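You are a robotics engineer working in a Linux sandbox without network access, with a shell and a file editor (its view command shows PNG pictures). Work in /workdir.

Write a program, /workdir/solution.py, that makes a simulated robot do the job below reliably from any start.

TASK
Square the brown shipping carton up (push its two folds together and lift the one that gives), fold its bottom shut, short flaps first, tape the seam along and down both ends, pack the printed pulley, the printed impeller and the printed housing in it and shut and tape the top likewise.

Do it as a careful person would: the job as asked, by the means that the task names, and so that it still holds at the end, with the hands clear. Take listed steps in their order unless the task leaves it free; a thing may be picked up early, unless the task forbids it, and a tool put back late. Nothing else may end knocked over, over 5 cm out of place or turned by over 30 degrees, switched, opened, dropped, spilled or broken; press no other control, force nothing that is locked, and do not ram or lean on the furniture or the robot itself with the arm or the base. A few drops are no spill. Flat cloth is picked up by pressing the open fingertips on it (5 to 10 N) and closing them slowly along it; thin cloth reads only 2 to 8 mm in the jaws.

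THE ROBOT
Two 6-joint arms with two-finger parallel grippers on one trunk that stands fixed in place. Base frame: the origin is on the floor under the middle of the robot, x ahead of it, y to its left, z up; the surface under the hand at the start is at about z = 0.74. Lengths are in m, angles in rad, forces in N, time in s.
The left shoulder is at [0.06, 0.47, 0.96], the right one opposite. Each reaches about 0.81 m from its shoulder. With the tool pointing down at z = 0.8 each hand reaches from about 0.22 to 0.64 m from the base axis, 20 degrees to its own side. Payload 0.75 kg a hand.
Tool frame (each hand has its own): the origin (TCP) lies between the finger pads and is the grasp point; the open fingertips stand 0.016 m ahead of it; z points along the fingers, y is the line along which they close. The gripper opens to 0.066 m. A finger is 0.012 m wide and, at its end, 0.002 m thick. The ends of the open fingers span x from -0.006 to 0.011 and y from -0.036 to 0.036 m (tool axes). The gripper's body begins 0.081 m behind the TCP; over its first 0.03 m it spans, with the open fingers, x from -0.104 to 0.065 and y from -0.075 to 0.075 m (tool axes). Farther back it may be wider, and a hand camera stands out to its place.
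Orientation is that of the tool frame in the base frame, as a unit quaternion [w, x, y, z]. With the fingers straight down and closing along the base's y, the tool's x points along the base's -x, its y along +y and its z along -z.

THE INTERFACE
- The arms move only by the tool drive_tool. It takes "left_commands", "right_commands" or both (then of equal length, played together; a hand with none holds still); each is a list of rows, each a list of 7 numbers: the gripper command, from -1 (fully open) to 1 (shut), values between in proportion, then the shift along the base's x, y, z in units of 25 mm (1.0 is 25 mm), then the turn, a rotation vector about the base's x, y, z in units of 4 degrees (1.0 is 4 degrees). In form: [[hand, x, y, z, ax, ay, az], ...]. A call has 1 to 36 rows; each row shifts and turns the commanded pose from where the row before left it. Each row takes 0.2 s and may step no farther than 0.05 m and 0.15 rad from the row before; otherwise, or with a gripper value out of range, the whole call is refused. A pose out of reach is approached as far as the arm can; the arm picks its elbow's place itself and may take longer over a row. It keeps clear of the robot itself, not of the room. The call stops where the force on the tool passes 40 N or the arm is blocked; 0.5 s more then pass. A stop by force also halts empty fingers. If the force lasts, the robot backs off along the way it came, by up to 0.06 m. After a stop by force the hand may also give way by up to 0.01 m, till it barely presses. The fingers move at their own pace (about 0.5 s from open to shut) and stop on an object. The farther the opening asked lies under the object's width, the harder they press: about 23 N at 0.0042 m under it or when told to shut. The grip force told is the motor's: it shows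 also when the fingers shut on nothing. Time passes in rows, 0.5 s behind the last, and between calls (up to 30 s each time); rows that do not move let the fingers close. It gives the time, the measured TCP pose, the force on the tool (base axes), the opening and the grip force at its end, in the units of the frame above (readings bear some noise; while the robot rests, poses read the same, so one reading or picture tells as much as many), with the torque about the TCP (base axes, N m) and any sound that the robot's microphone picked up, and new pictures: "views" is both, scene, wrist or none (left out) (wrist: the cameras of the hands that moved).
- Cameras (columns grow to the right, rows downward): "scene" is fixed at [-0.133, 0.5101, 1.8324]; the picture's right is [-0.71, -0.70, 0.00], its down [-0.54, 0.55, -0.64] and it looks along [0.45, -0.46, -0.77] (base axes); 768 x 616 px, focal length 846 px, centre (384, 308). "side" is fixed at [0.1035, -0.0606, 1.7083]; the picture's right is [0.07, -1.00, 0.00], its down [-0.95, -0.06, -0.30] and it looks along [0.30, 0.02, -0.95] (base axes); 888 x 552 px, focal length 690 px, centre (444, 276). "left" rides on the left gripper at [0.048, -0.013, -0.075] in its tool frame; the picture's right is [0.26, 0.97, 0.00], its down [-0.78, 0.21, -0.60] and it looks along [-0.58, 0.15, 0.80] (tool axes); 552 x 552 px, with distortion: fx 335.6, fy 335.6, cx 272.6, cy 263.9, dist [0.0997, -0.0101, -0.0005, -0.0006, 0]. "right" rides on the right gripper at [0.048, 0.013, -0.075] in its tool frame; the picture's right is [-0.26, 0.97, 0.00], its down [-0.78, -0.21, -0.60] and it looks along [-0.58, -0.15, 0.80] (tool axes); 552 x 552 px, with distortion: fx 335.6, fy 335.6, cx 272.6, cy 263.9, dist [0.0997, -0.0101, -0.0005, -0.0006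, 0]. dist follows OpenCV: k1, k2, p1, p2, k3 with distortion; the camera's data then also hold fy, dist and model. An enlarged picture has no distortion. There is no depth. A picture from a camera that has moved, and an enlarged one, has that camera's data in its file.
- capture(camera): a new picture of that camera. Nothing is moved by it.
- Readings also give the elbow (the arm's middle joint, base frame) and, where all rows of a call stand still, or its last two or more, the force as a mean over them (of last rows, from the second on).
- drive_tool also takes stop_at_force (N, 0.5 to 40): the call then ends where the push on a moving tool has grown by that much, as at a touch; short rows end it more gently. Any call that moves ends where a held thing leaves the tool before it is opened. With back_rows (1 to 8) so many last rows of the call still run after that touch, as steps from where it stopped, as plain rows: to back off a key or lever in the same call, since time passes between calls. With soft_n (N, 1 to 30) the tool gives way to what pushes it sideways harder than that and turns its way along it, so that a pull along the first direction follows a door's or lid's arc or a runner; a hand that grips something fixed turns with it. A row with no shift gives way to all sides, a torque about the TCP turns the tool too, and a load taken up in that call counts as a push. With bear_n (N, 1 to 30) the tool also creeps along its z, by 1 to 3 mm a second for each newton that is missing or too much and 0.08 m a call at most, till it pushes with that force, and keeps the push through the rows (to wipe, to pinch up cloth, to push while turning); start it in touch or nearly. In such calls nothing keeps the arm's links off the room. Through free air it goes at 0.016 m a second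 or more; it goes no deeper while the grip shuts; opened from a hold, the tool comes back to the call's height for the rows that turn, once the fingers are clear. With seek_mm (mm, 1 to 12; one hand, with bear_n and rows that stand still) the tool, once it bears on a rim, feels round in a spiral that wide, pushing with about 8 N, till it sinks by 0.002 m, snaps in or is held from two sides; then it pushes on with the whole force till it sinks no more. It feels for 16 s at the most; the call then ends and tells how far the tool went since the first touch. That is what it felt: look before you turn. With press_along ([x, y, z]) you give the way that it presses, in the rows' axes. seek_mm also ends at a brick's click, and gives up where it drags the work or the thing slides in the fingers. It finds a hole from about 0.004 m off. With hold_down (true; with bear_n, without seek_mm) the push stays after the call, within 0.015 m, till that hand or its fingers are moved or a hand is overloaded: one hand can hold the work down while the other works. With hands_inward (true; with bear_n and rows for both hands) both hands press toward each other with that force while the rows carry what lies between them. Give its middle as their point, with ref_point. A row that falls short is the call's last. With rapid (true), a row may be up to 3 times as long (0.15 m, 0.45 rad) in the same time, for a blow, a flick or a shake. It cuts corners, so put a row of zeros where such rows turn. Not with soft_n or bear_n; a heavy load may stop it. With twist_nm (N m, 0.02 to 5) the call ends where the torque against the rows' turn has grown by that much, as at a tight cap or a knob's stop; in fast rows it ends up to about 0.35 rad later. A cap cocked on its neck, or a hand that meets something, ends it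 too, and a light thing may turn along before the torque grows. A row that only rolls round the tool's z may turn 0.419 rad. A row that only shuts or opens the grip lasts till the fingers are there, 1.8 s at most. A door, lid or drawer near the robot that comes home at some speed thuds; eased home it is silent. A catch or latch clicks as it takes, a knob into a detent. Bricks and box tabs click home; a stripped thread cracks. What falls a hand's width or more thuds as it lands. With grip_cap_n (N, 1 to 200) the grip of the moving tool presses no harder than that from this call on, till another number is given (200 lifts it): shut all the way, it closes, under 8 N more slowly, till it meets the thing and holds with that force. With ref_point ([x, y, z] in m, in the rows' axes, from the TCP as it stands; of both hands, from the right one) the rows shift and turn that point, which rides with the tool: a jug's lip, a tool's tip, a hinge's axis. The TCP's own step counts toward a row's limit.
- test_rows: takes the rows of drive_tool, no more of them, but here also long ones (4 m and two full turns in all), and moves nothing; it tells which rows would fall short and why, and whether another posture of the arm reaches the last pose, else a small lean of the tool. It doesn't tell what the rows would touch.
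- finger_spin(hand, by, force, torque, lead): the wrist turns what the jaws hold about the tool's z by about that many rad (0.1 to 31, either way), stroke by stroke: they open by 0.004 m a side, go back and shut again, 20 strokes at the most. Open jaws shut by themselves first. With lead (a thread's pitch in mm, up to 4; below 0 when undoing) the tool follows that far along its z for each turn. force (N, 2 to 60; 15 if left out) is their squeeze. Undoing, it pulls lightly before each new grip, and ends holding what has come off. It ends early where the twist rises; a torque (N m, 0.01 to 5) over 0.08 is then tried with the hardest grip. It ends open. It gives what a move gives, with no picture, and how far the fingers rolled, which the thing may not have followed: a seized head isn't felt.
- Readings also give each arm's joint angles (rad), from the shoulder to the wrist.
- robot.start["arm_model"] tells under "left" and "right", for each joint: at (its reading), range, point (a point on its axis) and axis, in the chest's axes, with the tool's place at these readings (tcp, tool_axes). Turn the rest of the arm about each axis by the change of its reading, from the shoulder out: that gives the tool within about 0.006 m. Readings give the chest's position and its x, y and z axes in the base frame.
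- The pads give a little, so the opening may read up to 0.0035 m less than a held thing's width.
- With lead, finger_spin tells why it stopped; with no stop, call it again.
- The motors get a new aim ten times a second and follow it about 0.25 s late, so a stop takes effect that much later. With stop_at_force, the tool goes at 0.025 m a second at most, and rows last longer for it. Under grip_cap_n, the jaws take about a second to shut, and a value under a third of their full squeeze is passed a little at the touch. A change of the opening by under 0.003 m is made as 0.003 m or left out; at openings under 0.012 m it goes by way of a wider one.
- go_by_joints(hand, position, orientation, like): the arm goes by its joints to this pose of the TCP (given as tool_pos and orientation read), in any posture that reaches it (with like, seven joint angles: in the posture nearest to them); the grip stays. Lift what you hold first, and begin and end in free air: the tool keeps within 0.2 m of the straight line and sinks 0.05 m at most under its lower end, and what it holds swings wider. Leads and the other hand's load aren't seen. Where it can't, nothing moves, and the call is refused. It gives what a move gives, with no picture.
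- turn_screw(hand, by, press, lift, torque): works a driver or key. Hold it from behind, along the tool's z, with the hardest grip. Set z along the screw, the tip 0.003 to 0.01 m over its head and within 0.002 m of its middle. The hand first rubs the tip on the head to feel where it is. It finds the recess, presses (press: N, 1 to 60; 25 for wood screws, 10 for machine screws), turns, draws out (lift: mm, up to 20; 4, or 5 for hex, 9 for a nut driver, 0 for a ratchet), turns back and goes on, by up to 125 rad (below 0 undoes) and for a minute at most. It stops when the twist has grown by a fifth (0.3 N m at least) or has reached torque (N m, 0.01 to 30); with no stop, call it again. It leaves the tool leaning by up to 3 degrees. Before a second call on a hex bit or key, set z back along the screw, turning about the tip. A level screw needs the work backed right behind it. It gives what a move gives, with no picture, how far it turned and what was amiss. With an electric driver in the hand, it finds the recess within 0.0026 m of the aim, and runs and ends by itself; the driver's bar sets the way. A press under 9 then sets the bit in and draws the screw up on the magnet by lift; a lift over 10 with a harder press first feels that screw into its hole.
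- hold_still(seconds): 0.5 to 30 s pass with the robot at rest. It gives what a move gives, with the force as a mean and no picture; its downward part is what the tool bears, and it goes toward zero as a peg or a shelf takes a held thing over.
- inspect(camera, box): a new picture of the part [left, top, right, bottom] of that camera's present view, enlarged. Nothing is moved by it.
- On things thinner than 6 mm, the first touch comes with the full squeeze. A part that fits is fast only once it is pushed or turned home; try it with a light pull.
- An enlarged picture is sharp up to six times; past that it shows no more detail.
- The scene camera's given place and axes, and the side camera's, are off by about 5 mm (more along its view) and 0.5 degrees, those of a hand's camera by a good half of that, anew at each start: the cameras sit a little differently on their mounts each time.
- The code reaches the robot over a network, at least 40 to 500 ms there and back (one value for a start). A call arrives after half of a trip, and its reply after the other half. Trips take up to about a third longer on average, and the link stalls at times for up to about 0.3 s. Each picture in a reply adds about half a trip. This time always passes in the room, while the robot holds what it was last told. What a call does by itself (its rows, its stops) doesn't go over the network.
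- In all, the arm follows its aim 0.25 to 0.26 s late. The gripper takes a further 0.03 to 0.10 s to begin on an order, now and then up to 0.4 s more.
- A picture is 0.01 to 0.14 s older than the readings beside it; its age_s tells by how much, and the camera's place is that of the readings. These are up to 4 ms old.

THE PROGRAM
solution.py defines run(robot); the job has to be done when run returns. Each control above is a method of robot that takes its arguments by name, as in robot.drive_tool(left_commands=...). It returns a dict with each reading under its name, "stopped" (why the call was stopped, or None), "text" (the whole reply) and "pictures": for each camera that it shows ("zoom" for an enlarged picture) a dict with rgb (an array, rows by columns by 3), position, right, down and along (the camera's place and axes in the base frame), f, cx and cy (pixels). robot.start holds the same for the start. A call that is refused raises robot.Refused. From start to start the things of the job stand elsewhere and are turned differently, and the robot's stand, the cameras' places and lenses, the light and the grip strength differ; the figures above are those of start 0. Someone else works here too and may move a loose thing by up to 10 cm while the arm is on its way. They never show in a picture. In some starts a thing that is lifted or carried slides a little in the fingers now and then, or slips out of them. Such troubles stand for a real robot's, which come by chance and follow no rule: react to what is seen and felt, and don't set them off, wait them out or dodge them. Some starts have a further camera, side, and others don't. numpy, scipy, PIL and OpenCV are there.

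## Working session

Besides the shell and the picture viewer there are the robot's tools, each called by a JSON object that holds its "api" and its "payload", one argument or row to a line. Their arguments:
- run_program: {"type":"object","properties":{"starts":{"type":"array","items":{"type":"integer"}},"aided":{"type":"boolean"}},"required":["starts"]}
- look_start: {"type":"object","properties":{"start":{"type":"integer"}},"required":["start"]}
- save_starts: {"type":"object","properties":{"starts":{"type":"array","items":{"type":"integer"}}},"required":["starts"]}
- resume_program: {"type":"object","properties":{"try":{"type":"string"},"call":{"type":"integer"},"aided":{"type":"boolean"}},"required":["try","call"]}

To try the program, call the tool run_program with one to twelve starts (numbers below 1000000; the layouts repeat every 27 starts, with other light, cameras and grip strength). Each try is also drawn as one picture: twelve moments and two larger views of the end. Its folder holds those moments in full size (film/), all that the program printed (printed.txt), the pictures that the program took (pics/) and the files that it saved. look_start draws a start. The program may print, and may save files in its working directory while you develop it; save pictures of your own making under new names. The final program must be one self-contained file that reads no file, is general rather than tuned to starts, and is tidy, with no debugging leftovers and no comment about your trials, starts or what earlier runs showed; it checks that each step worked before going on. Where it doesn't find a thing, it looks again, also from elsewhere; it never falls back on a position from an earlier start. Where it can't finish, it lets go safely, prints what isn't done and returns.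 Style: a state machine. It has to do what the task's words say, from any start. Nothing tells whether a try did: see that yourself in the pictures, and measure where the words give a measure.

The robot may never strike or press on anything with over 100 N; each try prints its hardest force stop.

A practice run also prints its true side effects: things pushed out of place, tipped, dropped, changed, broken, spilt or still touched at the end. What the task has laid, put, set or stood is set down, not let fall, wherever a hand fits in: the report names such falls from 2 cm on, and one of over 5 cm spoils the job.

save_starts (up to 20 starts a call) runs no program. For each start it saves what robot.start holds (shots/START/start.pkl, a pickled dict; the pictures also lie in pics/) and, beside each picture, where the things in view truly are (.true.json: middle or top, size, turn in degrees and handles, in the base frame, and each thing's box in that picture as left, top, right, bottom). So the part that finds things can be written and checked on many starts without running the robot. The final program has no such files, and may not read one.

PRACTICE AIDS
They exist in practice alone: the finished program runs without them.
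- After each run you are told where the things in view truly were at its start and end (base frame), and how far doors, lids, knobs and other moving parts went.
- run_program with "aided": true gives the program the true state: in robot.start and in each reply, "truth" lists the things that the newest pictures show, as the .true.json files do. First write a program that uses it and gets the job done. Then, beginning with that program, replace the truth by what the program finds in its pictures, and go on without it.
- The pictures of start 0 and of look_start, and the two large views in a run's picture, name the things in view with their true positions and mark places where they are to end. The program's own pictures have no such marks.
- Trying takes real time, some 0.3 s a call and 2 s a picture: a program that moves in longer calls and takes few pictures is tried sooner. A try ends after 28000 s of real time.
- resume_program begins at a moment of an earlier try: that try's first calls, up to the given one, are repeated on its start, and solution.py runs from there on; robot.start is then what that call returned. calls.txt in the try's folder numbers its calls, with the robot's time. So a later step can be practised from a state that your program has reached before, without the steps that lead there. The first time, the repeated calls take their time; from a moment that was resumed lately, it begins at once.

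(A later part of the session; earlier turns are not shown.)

```bash
cd /workdir; cat src/50_sight.py
```

```text
# ------------------------------------------------------------------- sight


def cylinder(u, v, radius, low, high):
    ring = np.linspace(0, 2 * math.pi, 20, endpoint=False)
    return np.array([[u + radius * math.cos(t), v + radius * math.sin(t), z] for z in (low, high) for t in ring])


# A shape gives, for each colour, convex solids in the thing's own axes, with the origin on its underside.
PARTS = {"pulley": {"red": [cylinder(0, 0, 0.026, 0, 0.02), cylinder(0, 0, 0.01, 0, 0.03)]},
         "impeller": {"navy": [cylinder(0, 0, 0.0265, 0, 0.024)]},
         "housing": {"yellow": [block((-0.03, 0.03), (-0.02, 0.02), (0, 0.034)),
                                block((-0.038, 0.038), (-0.022, 0.022), (0, 0.003))]}}
ON_EDGE = Pose(vec(0, 0.013, 0.026), turn(EX * math.pi / 2))
TAPE_RUN = np.array([[u, v, z] for u, v in ((0.081, 0.0376), (0.1318, -0.0574), (0.138, -0.063)) for z in (0.004, 0.053)])
HANDLE = block((-0.153, -0.033), (-0.0285, -0.0085), (0.014, 0.044))
GUN = {"orange": [cylinder(0.0355, 0.009, 0.054, 0.004, 0.053), TAPE_RUN],
       "blue": [cylinder(0.0355, 0.009, 0.037, 0.05, 0.054), HANDLE]}
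GUN_FRAME = block((-0.045, 0.155), (-0.063, 0.0), (0, 0.055))
WORKTOP = Map(0.005, (0.14, 0.72), (-0.8, 0.66))


def solids_of(shape, pose):
    return [pose @ solid for solids in shape.values() for solid in solids]


def climb(score, values, steps, halvings=4):
    """Seeks the highest score near the given values, one value at a time and in ever smaller steps."""
    values = np.array(values, float)
    best = score(values)
    for k in range(halvings + 1):
        before = -math.inf
        while best > before:
            before = best
            for step in np.concatenate([np.diag(steps), -np.diag(steps)]) / 2 ** k:
                while (trial := score(values + step)) > best + 1e-6:
                    values, best = values + step, trial
    return best, values


def cover(views, shape, pose):
    """The evidence under a shape's outlines."""
    total = 0.0
    for view in views:
        for colour, solids in shape.items():
            window, mask = view.outline([pose @ solid for solid in solids])
            total += float((view.evidence(colour)[window] * mask).sum())
    return total


def likeness(views, shape, pose):
    """From 0 to 1: how well the better half of the views shows the shape's colours inside its outlines and not around
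    them. What the robot hides does not count."""
    marks = []
    for view in views:
        inside = around = area = 0.0
        for colour, solids in shape.items():
            halo = 1 + int(0.012 * view.focal[0] / norm(pose.p - view.pose.p))
            window, mask = view.outline([pose @ solid for solid in solids], halo)
            clear = view.clear()[window]
            seen = view.mask(colour)[window] * clear
            inside += (seen * mask).sum()
            around += (seen * (cv2.dilate(mask, box_kernel(2 * halo + 1)) - mask)).sum()
            area += (clear * mask).sum()
        if area > 150:
            marks.append((inside - around) / (area + 60))
    return float(np.mean(sorted(marks)[-max(2, math.ceil(len(marks) / 2)):] or 0))


def spots(views, colour, z, radius, count, grid=WORKTOP, free=1.0):
    """The places where the views, laid over each other at that height, show most of a colour."""
    points = grid.at(z)
    votes = sum(view.sample(view.evidence(colour), points) for view in views) * free - (1 - free) * len(views)
    votes = cv2.GaussianBlur(votes, (0, 0), 0.5 * radius / grid.cell)
    found = []
    for _ in range(count):
        found.append(grid.xy[np.unravel_index(votes.argmax(), votes.shape)])
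        votes[np.linalg.norm(grid.xy - found[-1], axis=-1) < 2.5 * radius] = -1e3
    return found


def around(place, reach):
    return Map(0.005, (place[0] - reach, place[0] + reach), (place[1] - reach, place[1] + reach))


def fit_shape(views, shape, places, yaws, z=TABLE):
    """The best pose of a shape that lies at one of the places, and its likeness."""
    fits = []
    for place in places:
        def score(values):
            return cover(views, shape, placed(*values, z))

        start = max((climb(score, [*place[:2], yaw], [0.008, 0.008, 0], 0) for yaw in yaws), key=lambda fit: fit[0])
        pose = placed(*climb(score, start[1], [0.004, 0.004, 0.16 if len(yaws) > 1 else 0], 3)[1], z)
        fits.append((pose, likeness(views, shape, pose)))
    return max(fits, key=lambda fit: fit[1])


def find_part(views, name, heights, grid=WORKTOP, z=TABLE):
    """A part's pose, with its y along the line on which to grip it, and whether any line will do; or None.

    It is not sought where something else stands on the map of heights.
    """
    shape, yaws = PARTS[name], np.radians([0, 30, 60, 90, 120, 150])
    (colour, solids), = shape.items()
    free = cv2.erode((heights <= TABLE).astype(np.float32), box_kernel(3))
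    places = spots(views, colour, z + 0.018, 0.025, 6 if grid is WORKTOP else 2, grid, free[WORKTOP.index(grid.xy)])
    pose, mark = fit_shape(views, shape, places, yaws if name == "housing" else [0], z)
    if name != "housing" and mark < 0.75:
        edge, edge_mark = fit_shape(views, {colour: [ON_EDGE @ solid for solid in solids]}, places, yaws, z)
        if edge_mark > max(mark + 0.1, 0.5) and free[WORKTOP.index(edge.p)]:
            return edge, False
    return (pose, name != "housing") if mark > 0.33 and free[WORKTOP.index(pose.p)] else None


def is_gone(views, shape, pose):
    """Whether a view shows bare table where the shape should be."""
    outlines = [(view, *view.outline(solids_of(shape, pose))) for view in views]
    return any((view.mask("table") * view.clear())[window][mask > 0].sum() > 0.5 * mask.sum() + 30 for view, window, mask in outlines)


def find_gun(views, grid=WORKTOP):
    """The pose of the tape gun as it lies on the table, or None."""
    hub = vec(0.0355, 0.009, 0)
    shape = {colour: [solid - hub for solid in solids] for colour, solids in GUN.items()}
    places = spots(views, "blue", TABLE + 0.053, 0.04, 4, grid)
    pose, mark = fit_shape(views, shape, places, np.radians(np.arange(0, 360, 15)))
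    return pose - pose.R @ hub if mark > 0.3 and likeness(views, {"blue": shape["blue"]}, pose) > 0.3 else None


def handle_is_at(views, gun):
    """Whether close views show the gun's handle within a finger's width of its place."""
    pose, mark = fit_shape(views, {"blue": [Pose(np.zeros(3), gun.R) @ HANDLE]}, [gun.p], [0])
    return mark > 0.2 and norm((pose.p - gun.p) @ gun.R * (0.55, 1, 0)) < 0.014


EDGE_STEPS = (np.arange(10) + 0.5) / 10


def carton_score(views, carton, edges=True):
    """How well the carton's outline covers brown, and how well its edges lie on edges of the pictures."""
    quads = carton.panels()
    total = cover(views, {"brown": quads}, STILL)
    if not edges:
        return total
    lines, weights = carton.edges()
    first, last = lines[:, 0], lines[:, 1]
    points = first[:, None] + (last - first)[:, None] * EDGE_STEPS[:, None]
    origin, u, v = quads[:, 0], quads[:, 1] - quads[:, 0], quads[:, 3] - quads[:, 0]
    dual = np.linalg.inv(np.stack([u, v, np.cross(u, v)], -1))
    local = np.einsum("qij,esqj->esqi", dual, points[:, :, None] - origin)
    for view in views:
        eye = np.einsum("qij,qj->qi", dual, view.pose.p - origin)
        share = local[..., 2] / (local[..., 2] - eye[:, 2] + 1e-12)
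        hit = local[..., :2] + share[..., None] * (eye[:, :2] - local[..., :2])
        hidden = ((share > 0.004) & (share < 1) & (np.abs(hit - 0.5) < 0.49).all(-1)).any(-1)
        dx, dy = (view.pixel(last) - view.pixel(first)).T[..., None]
        length = np.hypot(dx, dy) + 1e-6
        xx, xy, yy = np.moveaxis(view.sample(view.slopes(), points), -1, 0)
        across = np.sqrt(np.maximum(xx * dy * dy - 2 * xy * dx * dy + yy * dx * dx, 0)) / length
        marks = (np.tanh(across / 0.04) - 0.3) * (~hidden & (xx > 0)) * np.minimum(length, 500)
        total += 0.8 * float(weights @ marks.sum(-1))
    return total


def fit_carton(views, carton, walls=WALLS, squares=True, edges=True):
    """Fits the carton's place, its square and the upper flaps of these walls, starting from the one given."""
    keys = [(wall, carton.rest) for wall in walls if carton.rest not in WALLS + carton.taped]
    keys = [key for key in keys if key[0] in LONG_WALLS or min(carton.upper(LONG_WALLS)) < 30]

    def build(values):
        return carton.but(place=values[:2], yaw=values[2], square=float(np.clip(values[3], 2, 135)),
                          flaps=dict(zip(keys, np.clip(values[4:], -70, 100))))

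    def rough(values):
        return carton_score(views, build(values), False)

    def fine(values):
        return carton_score(views, build(values)) - 15 * np.minimum(np.abs(values - start)[4:], 40).sum()

    start = values = vec(*carton.pose.p[:2], carton.yaw, carton.square, *(carton.flaps[key] for key in keys))
    steps = vec(0.004, 0.004, 0.04, 4 * squares, *[4] * len(keys))
    best, values = climb(rough, values, steps * (np.arange(len(steps)) < 4) * 4, 2)
    for _ in range((1 + bool(keys)) * edges):
        for i in range(4, len(values)):
            trials = [np.where(np.arange(len(values)) == i, angle, values) for angle in range(-66, 100, 3)]
            values = max(trials + [values], key=fine)
        best, values = climb(fine, values, steps, 3)
    return best, build(values)


def carton_likeness(views, carton):
    return likeness(views, {"brown": list(carton.panels() - carton.pose.p)}, Pose(carton.pose.p, np.eye(3)))


def best_carton(views, guesses, keep, walls=WALLS, squares=True):
    """The guesses are fitted by their outlines, and the best of them by their edges too."""
    rough = sorted((fit_carton(views, guess, (), squares, False) for guess in guesses), key=lambda fit: -fit[0])
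    kept = []
    for _, carton in rough:
        if len(kept) < keep and all(carton.rest != other.rest or carton.apart(other) > 0.01 for other in kept):
            kept.append(carton)
    return max((fit_carton(views, carton, walls, squares) for carton in kept), key=lambda fit: fit[0])


def find_flat_carton(views):
    guesses = [Carton("front", place, rad(yaw), 2) for place in spots(views, "brown", TABLE + 0.01, 0.12, 2)
               for yaw in (30, 90, 150)]
    carton = best_carton(views, guesses, 1, squares=False)[1]
    fits = [fit_carton(views, carton.but(yaw=carton.yaw + flip), squares=False) for flip in (0, math.pi)]
    carton = max(fits, key=lambda fit: fit[0])[1]
    return carton if carton_likeness(views, carton) > 0.6 else None


def find_carton(views, guesses, anyhow):
    """The carton, if it is much like one of the guesses (the likeliest first); with anyhow, also if it is not."""
    place, = spots(views, "brown", guesses[0].pose.p[2], 0.1, 1, around(guesses[0].pose.p, 0.25))
    fits = [best_carton(views, [guess, guess.but(place=place)], 1) for guess in guesses]
    score, carton = max(fits, key=lambda fit: fit[0] * (1.02 if fit is fits[0] else 1))
    if anyhow or carton.square > 20 and carton.apart(guesses[0]) > 0.04:
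        turns = [Pose(np.zeros(3), turn(EZ * rad(yaw)) @ turn(axis * math.pi / 2)) for yaw in (0, 45, 90, 135)
                 for axis in (0 * EX, EX, -EX, EY, -EY, 2 * EX)]
        others = [guesses[0].moved(motion).but(place=place) for motion in turns]
        other_score, other = best_carton(views, others + [others[0].but(square=20)], 5)
        carton = other if other_score > 1.03 * score else carton
    return carton if carton_likeness(views, carton) > (0.6 if anyhow else 0.78) else None


def follow_carton(views, carton):
    """The carton's present place, its shape being known."""
    place, = spots(views, "brown", carton.pose.p[2], 0.1, 1, around(carton.pose.p, 0.15))
    return best_carton(views, [carton, carton.but(place=place)], 2, (), False)[1]


def gun_hold(dip, u=-0.052, w=0.024):
    """The hand's pose in the gun's axes."""
    return Pose(vec(u, -0.0185, w), axes(slanted(EX, dip), y=-EY))


SEATED = gun_hold(42, -0.052, 0.022)  # the end of the handle rests against the hand


def find_seam(view, seam):
    """The seam's axes, moved onto the dark gap between the flaps if that shows."""
    along, across = np.meshgrid(np.linspace(-0.02, 0.08, 26), np.linspace(-0.016, 0.016, 65))
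    light, fits = np.log(view.rgb.sum(-1).astype(np.float32) + 30), [(0.15, seam)]
    for yaw in np.radians(np.linspace(-3, 3, 25)):
        turned = seam @ placed(0, 0, yaw, 0)
        profile = view.sample(light, turned @ np.stack([along, across, 0 * along], -1)).mean(1)
        dark = np.convolve(np.minimum(profile[:-16], profile[16:]) - profile[8:-8], (0.3, 0.4, 0.3), "same")
        fits.append((dark.max(), turned + turned.R @ EY * across[8 + dark.argmax(), 0]))
    return max(fits, key=lambda fit: fit[0])[1]


def roller_offset(view, roller):
    """How far along its y the tape on the gun's roller shows beside this pose; 0 if it does not show."""
    across, up = np.meshgrid(np.linspace(-0.08, 0.08, 161), np.linspace(0, 0.012, 7))
    seen = view.sample(view.mask("tape"), roller @ np.stack([0 * up - 0.008, across, up], -1)).mean(0)
    marks = np.convolve(seen, [-1] * 8 + [0] * 4 + [1] * 43 + [0] * 4 + [-1] * 8, "same")
    return float(across[0, marks > marks.max() - 1].mean()) if marks.max() > 32 else 0.0
```

```bash
cd /workdir; cat src/20_arms.py
```

```text
# -------------------------------------------------------------------- arms

OPEN, SHUT = -1.0, 1.0
ROW_SHIFT, ROW_TURN, ROWS = 0.045, 0.14, 36
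DRAG = np.radians([0.2, 0.65, 0.6, 0.2, 0.25, 0.3])  # how far friction keeps each joint behind its command
STIFFNESS = vec(70, 280, 260, 22, 65, 13)  # of the joints, N m a rad
ARCHES = [vec(out, up, 0, 0, 0, 0) for out, up in  # of the waist and the shoulder
          ((0, 0), (0, 0.12), (0.12, 0), (0.1, 0.12), (0, 0.25), (0.25, 0), (0.2, 0.25), (0, 0.4), (0.3, 0.4))]
SAG = 9.0  # the arm hangs under its command as if this force pulled at the wrist


def opening(width):
    """The gripper command for this gap between the fingers."""
    return 1 - 2 * min(width / 0.066, 1)


def torques(hand, q, push, contact, weight, centre):
    """The joint torques that hold up the arm and a weight and make the contact point push with this force."""
    def work(q):
        tool, _, wrist = links(hand, q)
        return (tool @ contact) @ push + (tool @ centre)[2] * weight + tool.p[2] + SAG * wrist[2]

    here = work(q)
    return vec(*((work(q + step) - here) / 1e-5 for step in np.eye(6) * 1e-5))


class Arms:
    """Moves the hands to true poses, making up for the errors of the arms' stands and joints, their give and friction."""

    def __init__(self, robot, crowding):
        self.robot, self.reading, self.crowding = robot, robot.start, crowding
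        self.zero, self.stand = {hand: np.zeros(6) for hand in HANDS}, {hand: STILL for hand in HANDS}
        self.grip = {hand: OPEN if self.gap(hand) > 0.06 else SHUT for hand in HANDS}
        self.sent, self.aim, self.lead, self.trim, self.push = {}, {}, {}, {}, {}
        self.contact = {hand: EZ * TIP for hand in HANDS}
        self.load = {hand: (0.0, np.zeros(3)) for hand in HANDS}
        for hand in HANDS:
            self.restart(hand)

    def restart(self, hand):
        """The robot's command has fallen back to about where the hand is."""
        self.sent[hand], self.aim[hand] = self.told_pose(hand), self.joints(hand)
        self.lead[hand], self.trim[hand], self.push[hand] = np.zeros(6), np.zeros(6), np.zeros(3)

    def give(self, hand):
        return torques(hand, self.aim[hand], self.push[hand], self.contact[hand], *self.load[hand]) / STIFFNESS

    def command(self, hand):
        """The pose to ask for, so that the joints get to their aim and the hand pushes as it should."""
        return forward(hand, self.aim[hand] - self.zero[hand] + self.lead[hand] + self.trim[hand] + self.give(hand))

    def advance(self, hand, q, push):
        """Takes a new aim and push. Friction works against the way in which either changes."""
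        step, give = q - self.aim[hand], self.give(hand)
        self.aim[hand], self.push[hand] = q, push
        self.lead[hand] = np.clip(self.lead[hand] + 4 * step + self.give(hand) - give, -DRAG, DRAG)
        self.trim[hand] = self.trim[hand] * math.exp(-norm(step) / 0.7)

    def anchor(self, hand, q):
        """Goes to these joint angles by an absolute command, so that later steps count from a known pose."""
        self.restart(hand)
        self.aim[hand] = q
        pose = self.command(hand)
        x, y, z, w = Rotation.from_matrix(pose.R).as_quat().tolist()
        self.reading = self.robot.go_by_joints(hand=hand, position=pose.p.tolist(), orientation=[w, x, y, z],
                                               like=np.insert(q - self.zero[hand], 2, 0).tolist())
        self.sent[hand] = pose
        self.check([hand])

    def check(self, hands):
        fault = self.reading["stopped"] or next((key for key in self.reading if "out of reach" in key), None)
        if fault:
            for hand in hands:
                self.restart(hand)
            raise Trouble(fault)

    def heard(self, sound):
        return sound in str(self.reading.get("heard"))

    def set_errors(self, hand, zero, stand):
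        self.aim[hand] = self.aim[hand] + zero - self.zero[hand]
        self.zero[hand], self.stand[hand] = zero, stand

    def told_pose(self, hand):
        w, x, y, z = self.reading[hand + "_orientation"]
        return Pose(self.reading[hand + "_tool_pos"], Rotation.from_quat([x, y, z, w]).as_matrix())

    def told_joints(self, hand):
        return np.delete(np.array(self.reading[hand + "_joint angles"], float), 2)

    def joints(self, hand):
        return self.told_joints(hand) + self.zero[hand]

    def pose(self, hand):
        return self.stand[hand] @ forward(hand, self.joints(hand))

    def goal(self, hand):
        return self.stand[hand] @ forward(hand, self.aim[hand])

    def miss(self, hand):
        """How far the hand stands from its goal."""
        return self.pose(hand).p - self.goal(hand).p

    def gap(self, hand):
        return self.reading[hand + "_finger_gap"]

    def limits(self, hand):
        """The joints' lowest and highest angles, such that the true angles and the told ones are both in range."""
        return JOINT_RANGE[:, 0] + np.maximum(self.zero[hand], 0), JOINT_RANGE[:, 1] + np.minimum(self.zero[hand], 0)

    def posture(self, hand, pose):
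        """The joint angles for a pose, or None if it is out of reach."""
        q, (low, high) = inverse(hand, self.stand[hand].inverse() @ pose), self.limits(hand)
        return q if q is not None and (q > low).all() and (q < high).all() else None

    def solve(self, hand, pose):
        q = self.posture(hand, pose)
        if q is None:
            raise Trouble("the %s hand cannot reach %s" % (hand, np.round(pose.p, 3)))
        return q

    def ease(self, hand, path):
        """How far, in rad, the arm stays from its limits, from full stretch and from a straight wrist along a path."""
        track = [self.posture(hand, pose) for pose in path]
        if any(q is None for q in track) or np.abs(np.diff(track, axis=0)).max(initial=0) > 1.2:
            return -1.0
        q, (low, high) = np.array(track), self.limits(hand)
        return min((q - low).min(), (high - q).min(), q[:, 4].min() - 0.25, q[:, 2].min() / 2 - 0.25)

    def above(self, hand, pose, height):
        """The pose raised by so much, or by as much of it as the arm reaches with ease."""
        raised = (pose + EZ * rise for rise in np.linspace(height, 0, 9))
        return next((high for high in raised if self.ease(hand, [high]) > 0), pose)

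    def play(self, tracks, push=None, rest=0, **options):
        """Plays lists of joint angles, one a row, while the pushes change to those given."""
        moving = max(len(track) for track in tracks.values())
        ramps = {hand: (push or {}).get(hand, self.push[hand]) for hand in tracks}
        ramps = {hand: ramp if np.ndim(ramp) == 2 else np.linspace(self.push[hand], ramp, moving + 1)[1:]
                 for hand, ramp in ramps.items()}
        for first in range(0, moving + rest, ROWS):
            commands = {}
            for hand, track in tracks.items():
                rows = commands[hand + "_commands"] = []
                for i in range(first, min(moving + rest, first + ROWS)):
                    self.advance(hand, track[min(i, len(track) - 1)], ramps[hand][min(i, moving - 1)])
                    was, now = self.sent[hand], self.command(hand)
                    shift, angle = was.apart(now)
                    self.sent[hand] = now = was.toward(now, 1 / max(1, shift / 0.0495, angle / 0.149))
                    rows.append([self.grip[hand], *((now.p - was.p) / 0.025).tolist(),
                                 *(turn_of(now.R @ was.R.T) / rad(4)).tolist()])
            self.reading = self.robot.drive_tool(**commands, **options)
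            self.check(tracks)

    def follow(self, paths, step=ROW_SHIFT, twist=ROW_TURN, pushes=None, **options):
        """The hands pass through their lists of poses together, on straight lines, with a push for each pose."""
        last = {hand: self.goal(hand) for hand in paths}
        tracks, ramps = {hand: [] for hand in paths}, {hand: [self.push[hand]] for hand in pushes or ()}
        for i in range(max(len(path) for path in paths.values())):
            goals = {hand: path[min(i, len(path) - 1)] for hand, path in paths.items()}
            spans = [last[hand].apart(goals[hand]) for hand in paths]
            count = max(1, *(math.ceil(max(shift / step, angle / twist)) for shift, angle in spans))
            for count in (count, 2 * count, 3 * count):  # near a straight wrist the joints need more time
                legs = {hand: [self.solve(hand, last[hand].toward(goals[hand], k / count)) for k in range(count + 1)]
                        for hand in paths}
                if np.abs(np.diff(list(legs.values()), axis=1)).max() < 0.3:
                    break
            for hand in paths:
                tracks[hand] += legs[hand][1:]
            for hand, ramp in ramps.items():
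                ramp += list(np.linspace(ramp[-1], pushes[hand][i], count + 1)[1:])
            last = goals
        if pushes:
            options["push"] = {hand: ramp[1:] for hand, ramp in ramps.items()}
        self.play(tracks, **options)

    def move(self, goals, **options):
        self.follow({hand: [goal] for hand, goal in goals.items()}, **options)

    def shift(self, shifts, **options):
        self.move({hand: self.goal(hand) + shift for hand, shift in shifts.items()}, **options)

    def route(self, hand, goal, beside):
        """A way by the joints while the other hand takes the way beside it; it arches where it would pass near things."""
        start, end = self.aim[hand], self.solve(hand, goal) if isinstance(goal, Pose) else goal
        crowding, ts, options = self.crowding(hand), np.linspace(0, 1, len(beside))[:, None], []
        for arch in ARCHES:
            way = np.clip(start + ts * (end - start) - np.sin(ts * math.pi) * arch, *self.limits(hand))
            cost = sum(crowding(forward(hand, q), forward(OTHER[hand], other)) for q, other in zip(way[1:-1], beside[1:-1]))
            options.append((cost + 0.01 * norm(arch), way))
            if cost < 0.001 or norm(end - start) < 0.05:
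                break
        return min(options, key=lambda option: option[0])[1]

    def swing(self, goals, **options):
        """The hands go to poses, or to joint angles, by their joints."""
        ways, effort = {hand: np.tile(self.aim[hand], (21, 1)) for hand in HANDS}, np.full(20, 1e-6)
        for hand in list(goals) * len(goals):
            ways[hand] = self.route(hand, goals[hand], ways[OTHER[hand]])
        for hand in goals:
            poses = [forward(hand, q) for q in ways[hand]]
            spans = np.array([a.apart(b) for a, b in zip(poses, poses[1:])]) / (ROW_SHIFT, ROW_TURN)
            effort = np.column_stack([effort, spans, np.abs(np.diff(ways[hand], axis=0)) / 0.2]).max(1)
        spent = np.cumsum([0, *effort])
        marks = np.linspace(0, spent[-1], math.ceil(spent[-1]) + 1)[1:]
        self.play({hand: np.column_stack([np.interp(marks, spent, angles) for angles in ways[hand].T]) for hand in goals},
                  **options)

    def descend(self, goals, height, **options):
        """The hands swing to places above their goals and come straight down."""
        self.swing({hand: self.above(hand, goal, height) for hand, goal in goals.items()})
        self.move(goals, **options)

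    def rise(self, hands, height, **options):
        self.move({hand: self.above(hand, self.goal(hand), height) for hand in hands}, **options)

    def press(self, push, rows=4, **options):
        """The hands keep their aims and change how they push."""
        self.play({hand: [self.aim[hand]] * rows for hand in push}, push=push, **options)

    def bear_down(self, forces, rounds=6):
        """The hands go down until they bear on something with these forces. Gives how far above their aims that is."""
        before = {hand: self.goal(hand).p[2] for hand in forces}
        self.press({hand: self.push[hand] * (1, 1, 0) - EZ * force for hand, force in forces.items()})
        for _ in range(rounds):
            shifts = {hand: EZ * self.miss(hand)[2] for hand in forces if abs(self.miss(hand)[2]) > 0.001}
            if not shifts:
                break
            self.shift(shifts)
        return {hand: EZ * (self.pose(hand).p[2] - before[hand]) for hand in forces}

    def set_grip(self, grips, **options):
        self.grip.update(grips)
        self.play({hand: [self.aim[hand]] * 2 for hand in grips}, **options)

    def settle(self, hands, within=0.0015, tries=3):
        """Corrects what is left of the joints' errors, in free air; what that takes against friction is not kept."""
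        kept = {hand: self.trim[hand] + self.aim[hand] - self.joints(hand) for hand in hands}
        for _ in range(tries):
            off = [hand for hand in hands if norm(self.miss(hand)) > within]
            if not off:
                break
            for hand in off:
                error = self.aim[hand] - self.joints(hand)
                error[np.abs(error) < rad(0.1)] = 0
                self.trim[hand] = self.trim[hand] + error
                self.lead[hand] = np.where(error * self.lead[hand] < 0, 0.5 * DRAG * np.sign(error), self.lead[hand])
            self.play({hand: [self.aim[hand]] for hand in off})
        self.trim.update(kept)
```

```bash
cd /workdir; nproc; free -g | head -2; ls runs/071_start212 | grep -v pkl | head -20; cat dev/j.py; cat dev/lg.py; cat dev/s.sh
```

```text
2
               total        used        free      shared  buff/cache   available
Mem:               3           0           3           0           0           3
calls.txt
film
film.png
log.txt
pics
printed.txt
solution.py


# ---- dev harness
import pickle,time,os,base64,zlib,traceback,sys
np.set_printoptions(precision=3,suppress=True,linewidth=190)
ROLL=True; TR={}; LOG=[]; RESUME=None; FIX=True; STOP=None; MAXT=6; DUMP=True; VERB=(); TRACE=(); TRACE_ROWS=4; TRACE_CAM='side'
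TRACE_IF=lambda J: any(norm(p)>.1 for p in J.arms.push.values())
class Proxy:
    def __init__(s,robot,n=0): s._r=robot; s.n=n; s.start=robot.start; s.Refused=robot.Refused; s.job=None
    def __getattr__(s,k):
        f=getattr(s._r,k)
        def g(**a):
            s.n+=1; r=f(**a); J=s.job
            for t in r.get('truth') or (): t['call']=s.n; TR[t['name'].replace('brown shipping ','').replace('printed ','')]=t
            if k!='capture' and J is not None:
                A=J.arms; A.reading=r
                LOG.append(dict(n=s.n,state=J.state,line=[f.lineno for f in traceback.extract_stack() if f.name not in('g','run','play','follow','move','<module>','wrapped')][-3:],aim=dict(A.aim),zero=dict(A.zero),push=dict(A.push),r={x:y for x,y in r.items() if x not in('pictures','truth')}))
                if J.state in VERB: show(J,'   ')
                if J.state in TRACE and k=='drive_tool' and TRACE_IF(J):
                    n=s.n; s.capture(camera=TRACE_CAM); T=truth_carton(s.n,J.true); J.true=T or J.true
                    print('  #%d'%n,*['%s%s m%s P%s'%(h[0],((A.pose(h)@A.contact[h])*1e3).round().astype(int),((A.pose(h)@A.contact[h]-A.goal(h)@A.contact[h])*1e3).round().astype(int),A.push[h].round().astype(int)) for h in HANDS],cs(T),gs(s.n),r.get('heard') or '')
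            return r
        return g
def freeze(o):
    if isinstance(o,Proxy): return {'__cls__':'Proxy'}
    if isinstance(o,Counter): return {'__cls__':'Counter','v':dict(o)}
    if isinstance(o,dict): return {k:freeze(v) for k,v in o.items() if k not in('pictures','truth') and not callable(v)}
    if isinstance(o,(list,tuple)): return type(o)(freeze(v) for v in o)
    if type(o).__name__=='View': return {'__cls__':'View','name':o.name,'png':cv2.imencode('.png',o.rgb)[1],'focal':o.focal,'centre':o.centre,'size':o.size,'pose':freeze(o.pose),'joints':o.joints,'layers':{},'edge':o.edge,'robot':o.robot}
    if type(o).__name__ in globals() and hasattr(o,'__dict__'): return {'__cls__':type(o).__name__,**freeze(o.__dict__)}
    return o
def thaw(o,robot=None):
    if isinstance(o,dict):
        if o.get('__cls__')=='Proxy': return robot
        if o.get('__cls__')=='Counter': return Counter(o['v'])
        if '__cls__' in o:
            c=globals()[o['__cls__']]; x=c.__new__(c); x.__dict__.update({k:thaw(v,robot) for k,v in o.items() if k!='__cls__'})
            if c is View: x.rgb=cv2.imdecode(x.png,1)
            return x
        return {k:thaw(v,robot) for k,v in o.items()}
    if isinstance(o,(list,tuple)): return type(o)(thaw(v,robot) for v in o)
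    return o
def show(J,tag='',hands=HANDS):
    a=J.arms
    print(tag,'#%d'%J.robot.n,*['%s p%s miss%s g%.0f'%(h[0],np.round(a.pose(h).p*1e3).astype(int),np.round(a.miss(h)*1e3).astype(int),a.gap(h)*1e3) for h in hands],a.reading['stopped'] or '',a.reading.get('heard') or '')
def truth_carton(since,old=None,TR=TR):
    C=Carton(TOP,(0,0),0,old.square if old else 90,old.flaps if old else None); C.pose=Pose(np.zeros(3),np.eye(3)); pts={}
    for k,t in TR.items():
        w=k.split()
        if w[0]!='carton' or t['call']<since or 'centre' not in t: continue
        if len(w)==1: pts[0]=t['centre']
        elif w[1] not in WALLS: continue
        elif w[2]=='wall': pts[3*WALLS.index(w[1])]=t['centre']; C.square=180-t['now'] if w[1]=='back' else t['now']
        else: pts[3*WALLS.index(w[1])+(1 if w[2]=='top' else 2)]=t['centre']; C.flaps[w[1],TOP if w[2]=='top' else BOTTOM]=t['now']
    if len(pts)<3: return None
    Q=C.panels(); a=np.array([Q[k].mean(0) for k in pts]); b=np.array([pts[k] for k in pts])
    if np.linalg.svd(a-a.mean(0))[1][1]<.01: return None
    R=Rotation.align_vectors(b-b.mean(0),a-a.mean(0))[0].as_matrix(); C.pose=Pose(b.mean(0)-R@a.mean(0),R)
    D=C.moved(Pose(np.zeros(3),np.eye(3))); D.tilt=deg(D.pose.apart(C.pose)[1]); D.lift=C.pose.p[2]-D.pose.p[2]
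    return D
def cs(C):
    if C is None: return 'None'
    return '%s(%.0f,%.0f) y%.0f sq%.0f'%({1:'TOP',-1:'BOT'}.get(C.rest,C.rest),*(C.pose.p[:2]*1e3),deg(C.yaw),C.square)+('' if C.rest in WALLS else ' f%s'%[round(x) for x in C.upper(WALLS)])+(' TILT%.0f'%C.tilt if getattr(C,'tilt',0)>3 else '')
def gs(n):
    t=TR.get('blue tape gun')
    if not t or t['call']<n or not 45<t['tilt']<135: return ''
    h=np.array(t['handles'][0]); d=t['centre']-h; l=math.atan2(d[0],-d[2])-rad(11.25); u=vec(math.sin(l),0,-math.cos(l)); v=vec(math.cos(l),0,math.sin(l))
    p=(h+.235*u-.0325*v+EY*d[1]*2.5)*1e3
    return 'GUN l%.0f t%d y%d [%.0f %.0f %.0f] g%.1f'%(deg(l),t['tilt'],t['yaw'],p[0],p[1],t['foot_top_z'][0]*1e3,spy.job.arms.gap('right')*1e3)
def cdiff(a,b):
    """Largest distance of a panel corner to the nearest true one."""
    A,B=a.panels().reshape(-1,3),b.panels().reshape(-1,3); return np.linalg.norm(A[:,None]-B,axis=-1).min(1).max()
def dump(J,kind,**d):
    if DUMP: pickle.dump(freeze(dict(state=J.state,views=J.seen,TR=dict(TR),n=J.robot.n,since=J.since,hands={h:J.arms.pose(h) for h in HANDS},**d)),open('%s_%03d.pkl'%(kind,J.robot.n),'wb'))
def tpart(J,name):
    t=TR.get(name); return t and t['call']>=J.since and t
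def spy(name,report):
    f=globals()[name]
    def g(views,*a,**k):
        if spy.depth: return f(views,*a,**k)
        spy.depth+=1; t=time.process_time()
        try: r=f(views,*a,**k)
        finally: spy.depth-=1
        spy.job.seen=views; spy.job.cpu+=time.process_time()-t
        return report(spy.job,r,*a,**k)
    globals()[name]=g
spy.depth=0
def r_carton(kind):
    def rep(J,r,*a,**k):
        C=r[1] if isinstance(r,tuple) else r; T=truth_carton(J.since,J.true); J.true=T or J.true
        d=cdiff(C,T) if C and T else 0; bad=T is not None and (C is None or d>.025)
        if kind!='follow' or bad or d>.012: print('    %s #%d'%(kind,J.robot.n),cs(C),'| true',cs(T),'d%.0f'%(d*1e3),'MISSEEN' if bad else '')
        dump(J,'c'+kind,args=a,result=C,true=T)
        if bad and FIX: return (0,T) if isinstance(r,tuple) else T
        return r
    return rep
def r_part(J,r,name,*a):
    t=tpart(J,name); d=r and t and (r[0].p[:2]-t['centre'][:2])*1e3; y=r and t and name=='housing' and deg(wrap(bearing(r[0].R[:,0])-rad(t['yaw']),math.pi))
    bad=bool(t and (r is None or norm(d)>10 or abs(y)>10 or r[1]!=(name!='housing')))
    if J.state!='choose' or bad: print('    %s #%d'%(name,J.robot.n),r and (r[0].p[:2]*1e3).round(),'err',None if d is None or d is False else np.round(d),y and round(y),t and t['tilt'] or '',('MISSEEN',t['centre']) if bad else '')
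    if J.state!='choose': dump(J,'p'+name,args=a,result=r)
    return r
def r_gun(J,r,*a):
    t=tpart(J,'blue tape gun'); print('    gun #%d'%J.robot.n,r and ((r.p[:2]*1e3).round(),round(deg(bearing(r.R[:,0])),1)),'| true',t and (t['centre'],t['yaw'],t['tilt'])); dump(J,'gun',args=a,result=r)
    return r
def r_hold(J,r,*a):
    print('    hold #%d dip %.1f'%(J.robot.n,deg(math.asin(-r.R[2,2]))),(r.p*1e3).round(1)); dump(J,'hold',args=a,result=r); return r
for _n,_r in dict(find_carton=r_carton('find'),find_flat_carton=r_carton('flat'),follow_carton=r_carton('follow'),fit_carton=r_carton('fit'),find_part=r_part,find_gun=r_gun).items(): spy(_n,_r)
def look_tape(J):
    J.withdraw(); J.pictures(); C=truth_carton(J.since,J.true) or J.carton; A=J.arms; rows=[]
    yaw=wrap(C.yaw,math.pi); S=placed(*C.pose.p[:2],yaw,C.pose.p[2]+.053)
    for side in (1,-1):
        t=S@vec(side*.1135,0,-.035); best=[]
        for h,az,dip,d in itertools.product(HANDS,(-50,-25,0,25,50),(30,45,60),(.18,.24)):
            P=peering(h,t,90+90*side+az,dip,d)
            if A.ease(h,[P])>.05 and clearance(J.heights(),P@HAND_BODY)>.02: best.append((math.cos(rad(az))*math.cos(rad(dip)),h,P))
        if not best: continue
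        _,h,P=max(best,key=lambda b:b[0]); A.swing({h:P},rest=2); v=J.pictures([h],False)[0]; J.withdraw([h])
        y,z=np.meshgrid(np.linspace(-.08,.08,480)*side,np.linspace(.01,-.11,360)); im=v.sample(v.rgb,S@np.stack([0*y+side*.1135,y,z],-1))
        im=np.clip(im*(140/max(im[60:300].mean(),10)),0,255).astype(np.uint8)
        for k in range(0,11): im[30+30*k,:12+12*(k%5==0)]=255
        rows.append(im)
    v=J.pictures(())[-1]; x,y=np.meshgrid(np.linspace(-.13,.13,480),np.linspace(.0975,-.0975,360)); rows.append(v.sample(v.rgb,S@np.stack([x,y,0*x],-1)))
    cv2.imwrite('tape_%d.png'%J.robot.n,np.hstack(rows)[...,::-1])
def gun_true(t):
    h=np.array(t['handles'][0]); d=t['centre']-h; l=math.atan2(d[0],-d[2])-rad(11.25); u=vec(math.sin(l),0,-math.cos(l)); v=vec(math.cos(l),0,math.sin(l))
    u[1]=u[0]*math.tan(rad(t['yaw'])) if abs(u[0])>.05 else d[1]*10
    if l>.5: v[1]=(math.cos(rad(t['tilt']))+u[1]*v[0])/u[0]
    R=axes(np.cross(u,v),x=u); return Pose(h-R@vec(-.093,-.0185,.029),R),l
def roller_true(J,hands=(),p=None):
    r=J.robot; n=r.n+1; r.capture(camera=J.fixed[-1]); J.seen=Job.pictures(J,hands,False); T=truth_carton(n,J.true) or J.true; J.true=T; t=TR.get('blue tape gun')
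    if not t or t['call']<n or T is None: return None
    g,l=gun_true(t); S=placed(*T.pose.p[:2],wrap(T.yaw,math.pi),T.pose.p[2]+.053)
    dump(J,'w',gun=dict(t),true=T,seam=J.seam,hold=J.hold,point=p,gap=J.arms.gap('right'))
    return np.round(S.inverse()@(g@ROLLER)*1e3).astype(int),round(deg(l))
def spy_roller(f=roller_offset,g=find_seam):
    global roller_offset,find_seam
    def roller_offset(v,p): r=f(v,p); print('       roller offset %.1f'%(r*1e3)); return r
    def find_seam(v,s): r=g(v,s); print('       seam shift %.1f yaw %.1f'%((r.p-s.p)[1]*1e3,deg(bearing(r.R[:,0])-bearing(s.R[:,0])))); return r
spy_roller()
class Halt(BaseException): pass
STATES='calibrate survey choose clear lay square_up roll turn fold_short spread pack fold_long hold_shut take_gun tape_far_wall tape_seam tape_near_wall cut return_gun finish'.split()
def run(robot):
    global print
    import builtins; real=builtins.print; out=open('log.txt','w')
    def print(*a,**k): k['file']=out; real(*a,**k); out.flush()
    robot=Proxy(robot); first='calibrate'; J=Job(robot); J.true=None; J.since=0; J.cpu=0; J.state=None
    if RESUME:
        robot.n,first,old=pickle.loads(zlib.decompress(base64.b64decode(RESUME))); old=thaw(old,robot); J.arms.__dict__.update(old.__dict__.pop('arms').__dict__); J.__dict__.update(old.__dict__); J.visits['trouble']=0; J.edge=J.edge or J.ground.edge
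    robot.job=spy.job=J; J.seen=None
    def play(*a,f=J.arms.play,**k):
        global ROWS
        ROWS=TRACE_ROWS if J.state in TRACE and (k.get('push') or TRACE_IF(J)) else 36
        return f(*a,**k)
    J.arms.play=play
    def pictures(*a,f=J.pictures):
        if J.state!='survey': J.since=robot.n+1
        return f(*a)
    J.pictures=pictures
    marks=[]
    def lead(points,*a,f=J.lead_roller,**k):
        r=f(points,*a,**k); p=points[-1]; on=abs(p[3])+abs(p[4])>2; H=str(J.arms.reading.get('heard'))
        if on:
            t=roller_true(J,p=p) if ROLL and (not marks or len(marks)%3==0) and J.state!='cut' else None
            marks.append(('%.0f'%(p[0 if J.state=='tape_seam' else 2 if J.state=='cut' else 1]*(1 if J.state=='cut' else 1e3))+'(%d,%d,%d)'%(*t[0],) if t else '.')+'r'*('rip' in H)+'S'*('snap' in H))
        elif ROLL>1: t=roller_true(J,HANDS if p[0]>0 and p[1]>0 else ['right'],p); t and marks and marks.append('free(%d,%d,%d)'%(*t[0],))
        if marks and (not on or 'snap' in H): print('      ',J.state,' '.join(marks)); marks.clear()
        return r
    J.lead_roller=lead
    for name in STATES:
        def wrapped(f=getattr(J,name),name=name):
            J.state=name; J.seen=None
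            if name!='calibrate':
                J.visits[name,len(J.taped)]-=1; pickle.dump((robot.n,name,freeze(J)),open('ck_%03d_%s.pkl'%(robot.n,name),'wb')); J.visits[name,len(J.taped)]+=1
            if name!='choose': print('>%s #%d t=%.0f'%(name,robot.n,J.arms.reading['clock']))
            if STOP and STOP(J,name) or J.visits['trouble']>=MAXT: raise Halt()
            return f()
        setattr(J,name,wrapped)
    try: J.run(first)
    except Halt: print('HALT')
    except Exception: traceback.print_exc(file=out); real('CRASH')
    print('END #%d t=%.0f cpu=%.0f mem=%d'%(robot.n,J.arms.reading['clock'],J.cpu,__import__('resource').getrusage(0).ru_maxrss/1e3))
    pickle.dump(LOG,open('log.pkl','wb')); real('END',J.state,'#%d t=%.0f troubles'%(robot.n,J.arms.reading['clock']),J.visits['trouble'])
"""lg.py run first last : the moves of a run"""
exec(open('/workdir/dev/lib.py').read())
L=pickle.load(open(rundir(sys.argv[1])+'/log.pkl','rb')); a,b=map(int,sys.argv[2:4]); hands=sys.argv[4:] or HANDS
for l in L:
    if a<=l['n']<=b:
        r=l['r']; out=[]
        for h in hands:
            P=forward(h,np.delete(r[h+'_joint angles'],2)+l['zero'][h]); G=forward(h,l['aim'][h]); t=P@(EZ*TIP)
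            out.append('%s%s m%s g%.0f %s'%(h[0],(t*1e3).round().astype(int),((t-G@(EZ*TIP))*1e3).round().astype(int),r[h+'_finger_gap']*1e3,'P%s F%s'%(l['push'][h].round().astype(int),np.round(r[h+'_ft_force']).astype(int)) if norm(l['push'][h])>.1 or os.environ.get('F') else ''))
        print(' '.join(('%d %s %s %s %s'%(l['n'],l['state'][:2],' '.join(out),(r['stopped'] or '')[:30],r.get('heard') or '')).split()).replace('[ ','['))
#!/bin/bash
# s.sh run : one-line state sequence plus troubles and misseen things
for d in /workdir/runs/$1*; do echo "== $(basename $d)"; python3 - $d/log.txt <<'P'
import sys,re
out=[]
for l in open(sys.argv[1]):
    l=re.sub(r'\s+',' ',l.replace('array','')).strip().replace(', ',',')
    if l.startswith('>'): a=l[1:].split(); out.append(a[0].replace('tape_','')+a[1])
    elif re.match(r'(find|fit|flat|follow|pulley|impeller|housing|gun|hold) #',l):
        if 'MISSEEN' in l  or re.search(r'err .*\d\d\.',l) and 'MISSEEN' in l or re.match(r'\w+ #\d+ None',l): out.append('\n  !'+l[:130]+'\n')
    elif l.startswith(('tape_','cut','seam shift','roller off')) and ':' not in l: pass
    else: out.append('\n  *'+l[:110]+'\n')
print(' '.join(out).replace('\n \n','\n'))
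P
done
```

```bash
cd /workdir; cat runs/071_start210/log.txt | tail -60 | cut -c1-220
```

```text
    find #435 TOP(397,72) y-180 sq88 f[-46, 0, -46, -2] | true None d0 
>turn #435 t=686
    find #449 TOP(398,1) y-269 sq87 f[-46, 0, -47, 0] | true None d0 
>fold_short #449 t=714
    find #467 TOP(402,3) y-268 sq88 f[-46, 88, -46, 90] | true None d0 
>turn #467 t=749
    find #481 TOP(396,-45) y-181 sq88 f[-46, 88, -34, 88] | true None d0 
>fold_long #481 t=778
    fit #503 TOP(394,-45) y-179 sq89 f[90, 90, 88, 90] | true None d0 
>take_gun #503 t=823
    gun #507 (array([ 513., -359.]), 0.0) | true None
       seam shift -0.5 yaw -0.3
       roller offset -10.5
>tape_far_wall #522 t=856
       tape_far_wall .r .r . . .r .
>tape_seam #531 t=867
       seam shift 0.0 yaw 0.0
       roller offset -3.5
       tape_seam .r . .r . .r . .r .r . .r .r .r . .r .r . .r .r
>tape_near_wall #560 t=905
       tape_near_wall .r . . .
       tape_near_wall . . . .r .
       tape_near_wall .r . .r .
       tape_near_wall .r . . . .
       tape_near_wall . . . .
       tape_near_wall . . . . .
       tape_near_wall . . . .
       tape_near_wall . . . . . .
       tape_near_wall . . . .
       tape_near_wall . . . . . .S
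tape_near_wall: the tape does not take on the end wall
>return_gun #636 t=1000
    gun #646 (array([ 531., -361.]), -1.1) | true None
>return_gun #646 t=1020
    gun #650 (array([ 531., -362.]), -1.1) | true None
    gun #669 (array([ 509., -359.]), 0.0) | true None
    find #674 TOP(392,-42) y-179 sq88 f[74, 90, 58, 90] | true None d0 
>fold_long #674 t=1060
    fit #696 TOP(397,-43) y-179 sq90 f[80, 90, 78, 90] | true None d0 
>take_gun #696 t=1096
    gun #700 (array([ 509., -360.]), 0.0) | true None
       seam shift 0.0 yaw 0.0
       roller offset -1.5
>tape_far_wall #718 t=1133
       tape_far_wall .r .r . . .r .
>tape_seam #727 t=1144
       seam shift 0.0 yaw 0.0
       roller offset -1.5
       tape_seam .r . .r . .r . .r .r . .r .r .r . .r .r . .r .r
>tape_near_wall #756 t=1180
       tape_near_wall .r . .r .
       tape_near_wall .r . . .r .
>cut #769 t=1197
       cut . .S
>return_gun #778 t=1211
    gun #788 (array([ 509., -358.]), 0.0) | true None
    find #793 TOP(394,-42) y-179 sq88 f[90, 90, 90, 90] | true None d0 
>finish #793 t=1235
The carton is packed and taped shut.
END #794 t=1242 cpu=89 mem=494
```

```bash
cd /workdir; export OMP_NUM_THREADS=1; F=1 python dev/lg.py 071_start210 556 600 right; echo; F=1 python dev/lg.py 071_start210 752 772 right
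```

```text
556 ta r[329 -24 1043] m[0 2 0] g22 P[-1 0 -7] F[7 6 4]
557 ta r[318 -24 1043] m[1 1 0] g22 P[-1 0 -7] F[8 5 4] rip
558 ta r[304 -24 1043] m[-1 2 0] g22 P[-1 0 -7] F[7 6 4] rip
559 ta r[301 -22 1043] m[3 3 0] g22 P[0 0 0] F[7 9 0]
560 ta r[192 -22 1041] m[2 2 -2] g22 P[0 0 0] F[4 10 -3]
561 ta r[125 -16 956] m[2 1 -1] g22 P[0 0 0] F[0 1 2]
562 ta r[134 -15 953] m[0 1 -2] g24 P[4 0 0] F[-5 2 -3] rip
563 ta r[136 -16 959] m[0 1 -1] g24 P[4 0 0] F[-6 9 -11]
564 ta r[137 -16 964] m[1 2 -1] g25 P[4 0 0] F[-6 1 -12]
565 ta r[138 -15 972] m[2 4 2] g25 P[4 0 0] F[-5 0 -12]
566 ta r[126 -17 970] m[2 3 2] g23 P[0 0 0] F[3 -8 0]
567 ta r[123 -18 955] m[2 2 0] g23 P[0 0 0] F[0 1 1]
568 ta r[132 -17 953] m[1 2 -2] g24 P[4 0 0] F[-7 9 -9]
569 ta r[134 -15 952] m[-1 2 2] g24 P[4 0 0] F[-7 0 1]
570 ta r[136 -16 943] m[0 3 1] g24 P[4 0 0] F[-4 2 2]
571 ta r[136 -17 935] m[1 1 0] g24 P[4 0 0] F[-4 1 3] rip
572 ta r[135 -17 931] m[0 1 1] g24 P[4 0 0] F[-5 1 2]
573 ta r[125 -15 931] m[2 3 2] g23 P[0 0 0] F[3 -7 -1]
574 ta r[123 -16 952] m[2 2 0] g23 P[0 0 0] F[0 1 -12]
575 ta r[133 -16 953] m[0 2 0] g24 P[4 0 0] F[-6 10 -9] rip
576 ta r[135 -17 959] m[0 2 0] g24 P[4 0 0] F[-6 2 -13]
577 ta r[137 -16 966] m[1 3 1] g24 P[4 0 0] F[-6 1 -13] rip
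578 ta r[137 -16 972] m[1 3 1] g24 P[4 0 0] F[-5 0 -13]
579 ta r[125 -17 973] m[1 3 2] g23 P[0 0 0] F[3 -9 -4]
580 ta r[125 -18 955] m[2 1 0] g23 P[0 0 0] F[1 2 0]
581 ta r[132 -15 955] m[-1 2 -2] g24 P[4 0 0] F[-7 4 -7] rip
582 ta r[134 -16 951] m[-2 2 1] g24 P[4 0 0] F[-7 0 1]
583 ta r[136 -18 942] m[-1 2 1] g24 P[4 0 0] F[-5 2 2]
584 ta r[136 -17 933] m[0 1 -1] g25 P[4 0 0] F[-5 0 1]
585 ta r[136 -17 926] m[0 1 -1] g25 P[4 0 0] F[-4 2 1]
586 ta r[126 -15 928] m[2 3 1] g23 P[0 0 0] F[3 -9 -1]
587 ta r[124 -16 952] m[2 3 0] g23 P[0 0 0] F[0 1 -11]
588 ta r[132 -16 954] m[-1 2 1] g25 P[4 0 0] F[-9 9 -10]
589 ta r[135 -18 958] m[0 1 -1] g25 P[4 0 0] F[-6 2 -12]
590 ta r[138 -16 966] m[2 2 1] g26 P[4 0 0] F[-6 0 -12]
591 ta r[139 -16 973] m[3 2 2] g26 P[4 0 0] F[-5 1 -12]
592 ta r[125 -15 973] m[1 3 2] g22 P[0 0 0] F[2 -8 -3]
593 ta r[125 -18 954] m[3 1 -1] g22 P[0 0 0] F[1 0 2]
594 ta r[132 -14 955] m[0 2 -1] g25 P[4 0 0] F[-8 6 -8]
595 ta r[136 -16 950] m[0 2 2] g26 P[4 0 0] F[-8 1 1]
596 ta r[138 -18 940] m[2 1 0] g26 P[4 0 0] F[-5 1 2]
597 ta r[138 -17 933] m[2 0 0] g26 P[4 0 0] F[-6 -2 2]
598 ta r[138 -16 926] m[3 0 0] g26 P[4 0 0] F[-6 0 1]
599 ta r[124 -13 927] m[1 3 1] g22 P[0 0 0] F[3 -8 -2]
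600 ta r[122 -5 953] m[0 2 1] g22 P[0 0 0] F[-2 0 -12]

752 ta r[332 -22 1042] m[-3 1 -1] g22 P[-1 0 -7] F[8 6 6]
753 ta r[319 -21 1043] m[-3 2 0] g22 P[-1 0 -7] F[8 5 6] rip
754 ta r[307 -22 1043] m[-4 1 0] g22 P[-1 0 -7] F[8 6 6] rip
755 ta r[303 -21 1043] m[0 2 1] g22 P[0 0 0] F[8 9 -1]
756 ta r[192 -22 1039] m[0 1 -2] g22 P[0 0 0] F[3 11 -3]
757 ta r[127 -14 956] m[0 2 -1] g22 P[0 0 0] F[0 2 1]
758 ta r[137 -14 952] m[0 2 -2] g24 P[4 0 0] F[-7 6 -6] rip
759 ta r[137 -14 958] m[-2 3 -2] g24 P[4 0 0] F[-7 6 -11]
760 ta r[137 -16 962] m[-2 2 -3] g24 P[4 0 0] F[-4 3 -12] rip
761 ta r[137 -15 972] m[-2 4 1] g24 P[4 0 0] F[-5 0 -12]
762 ta r[126 -16 970] m[-1 3 0] g24 P[0 0 0] F[4 -8 -2]
763 ta r[126 -17 955] m[0 2 -1] g24 P[0 0 0] F[1 1 1]
764 ta r[138 -16 952] m[1 1 -5] g24 P[4 0 0] F[-7 8 -10] rip
765 ta r[137 -15 950] m[-2 2 -2] g24 P[4 0 0] F[-6 -1 0]
766 ta r[138 -15 944] m[-1 2 -1] g24 P[4 0 0] F[-4 1 2]
767 ta r[138 -15 938] m[0 2 0] g24 P[4 0 0] F[-4 2 1] rip
768 ta r[137 -15 930] m[-1 2 -1] g24 P[4 0 0] F[-3 0 2]
769 ta r[125 -14 929] m[-1 3 -1] g24 P[0 0 0] F[2 -7 -2]
770 cu r[157 -15 955] m[0 2 0] g24 P[3 0 0] F[-5 1 -11]
771 cu r[165 -14 961] m[-3 3 0] g24 P[3 0 0] F[-7 0 -12] snap
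772 cu r[166 -14 961] m[-3 3 0] g24 P[0 0 0] F[0 1 -7]
```

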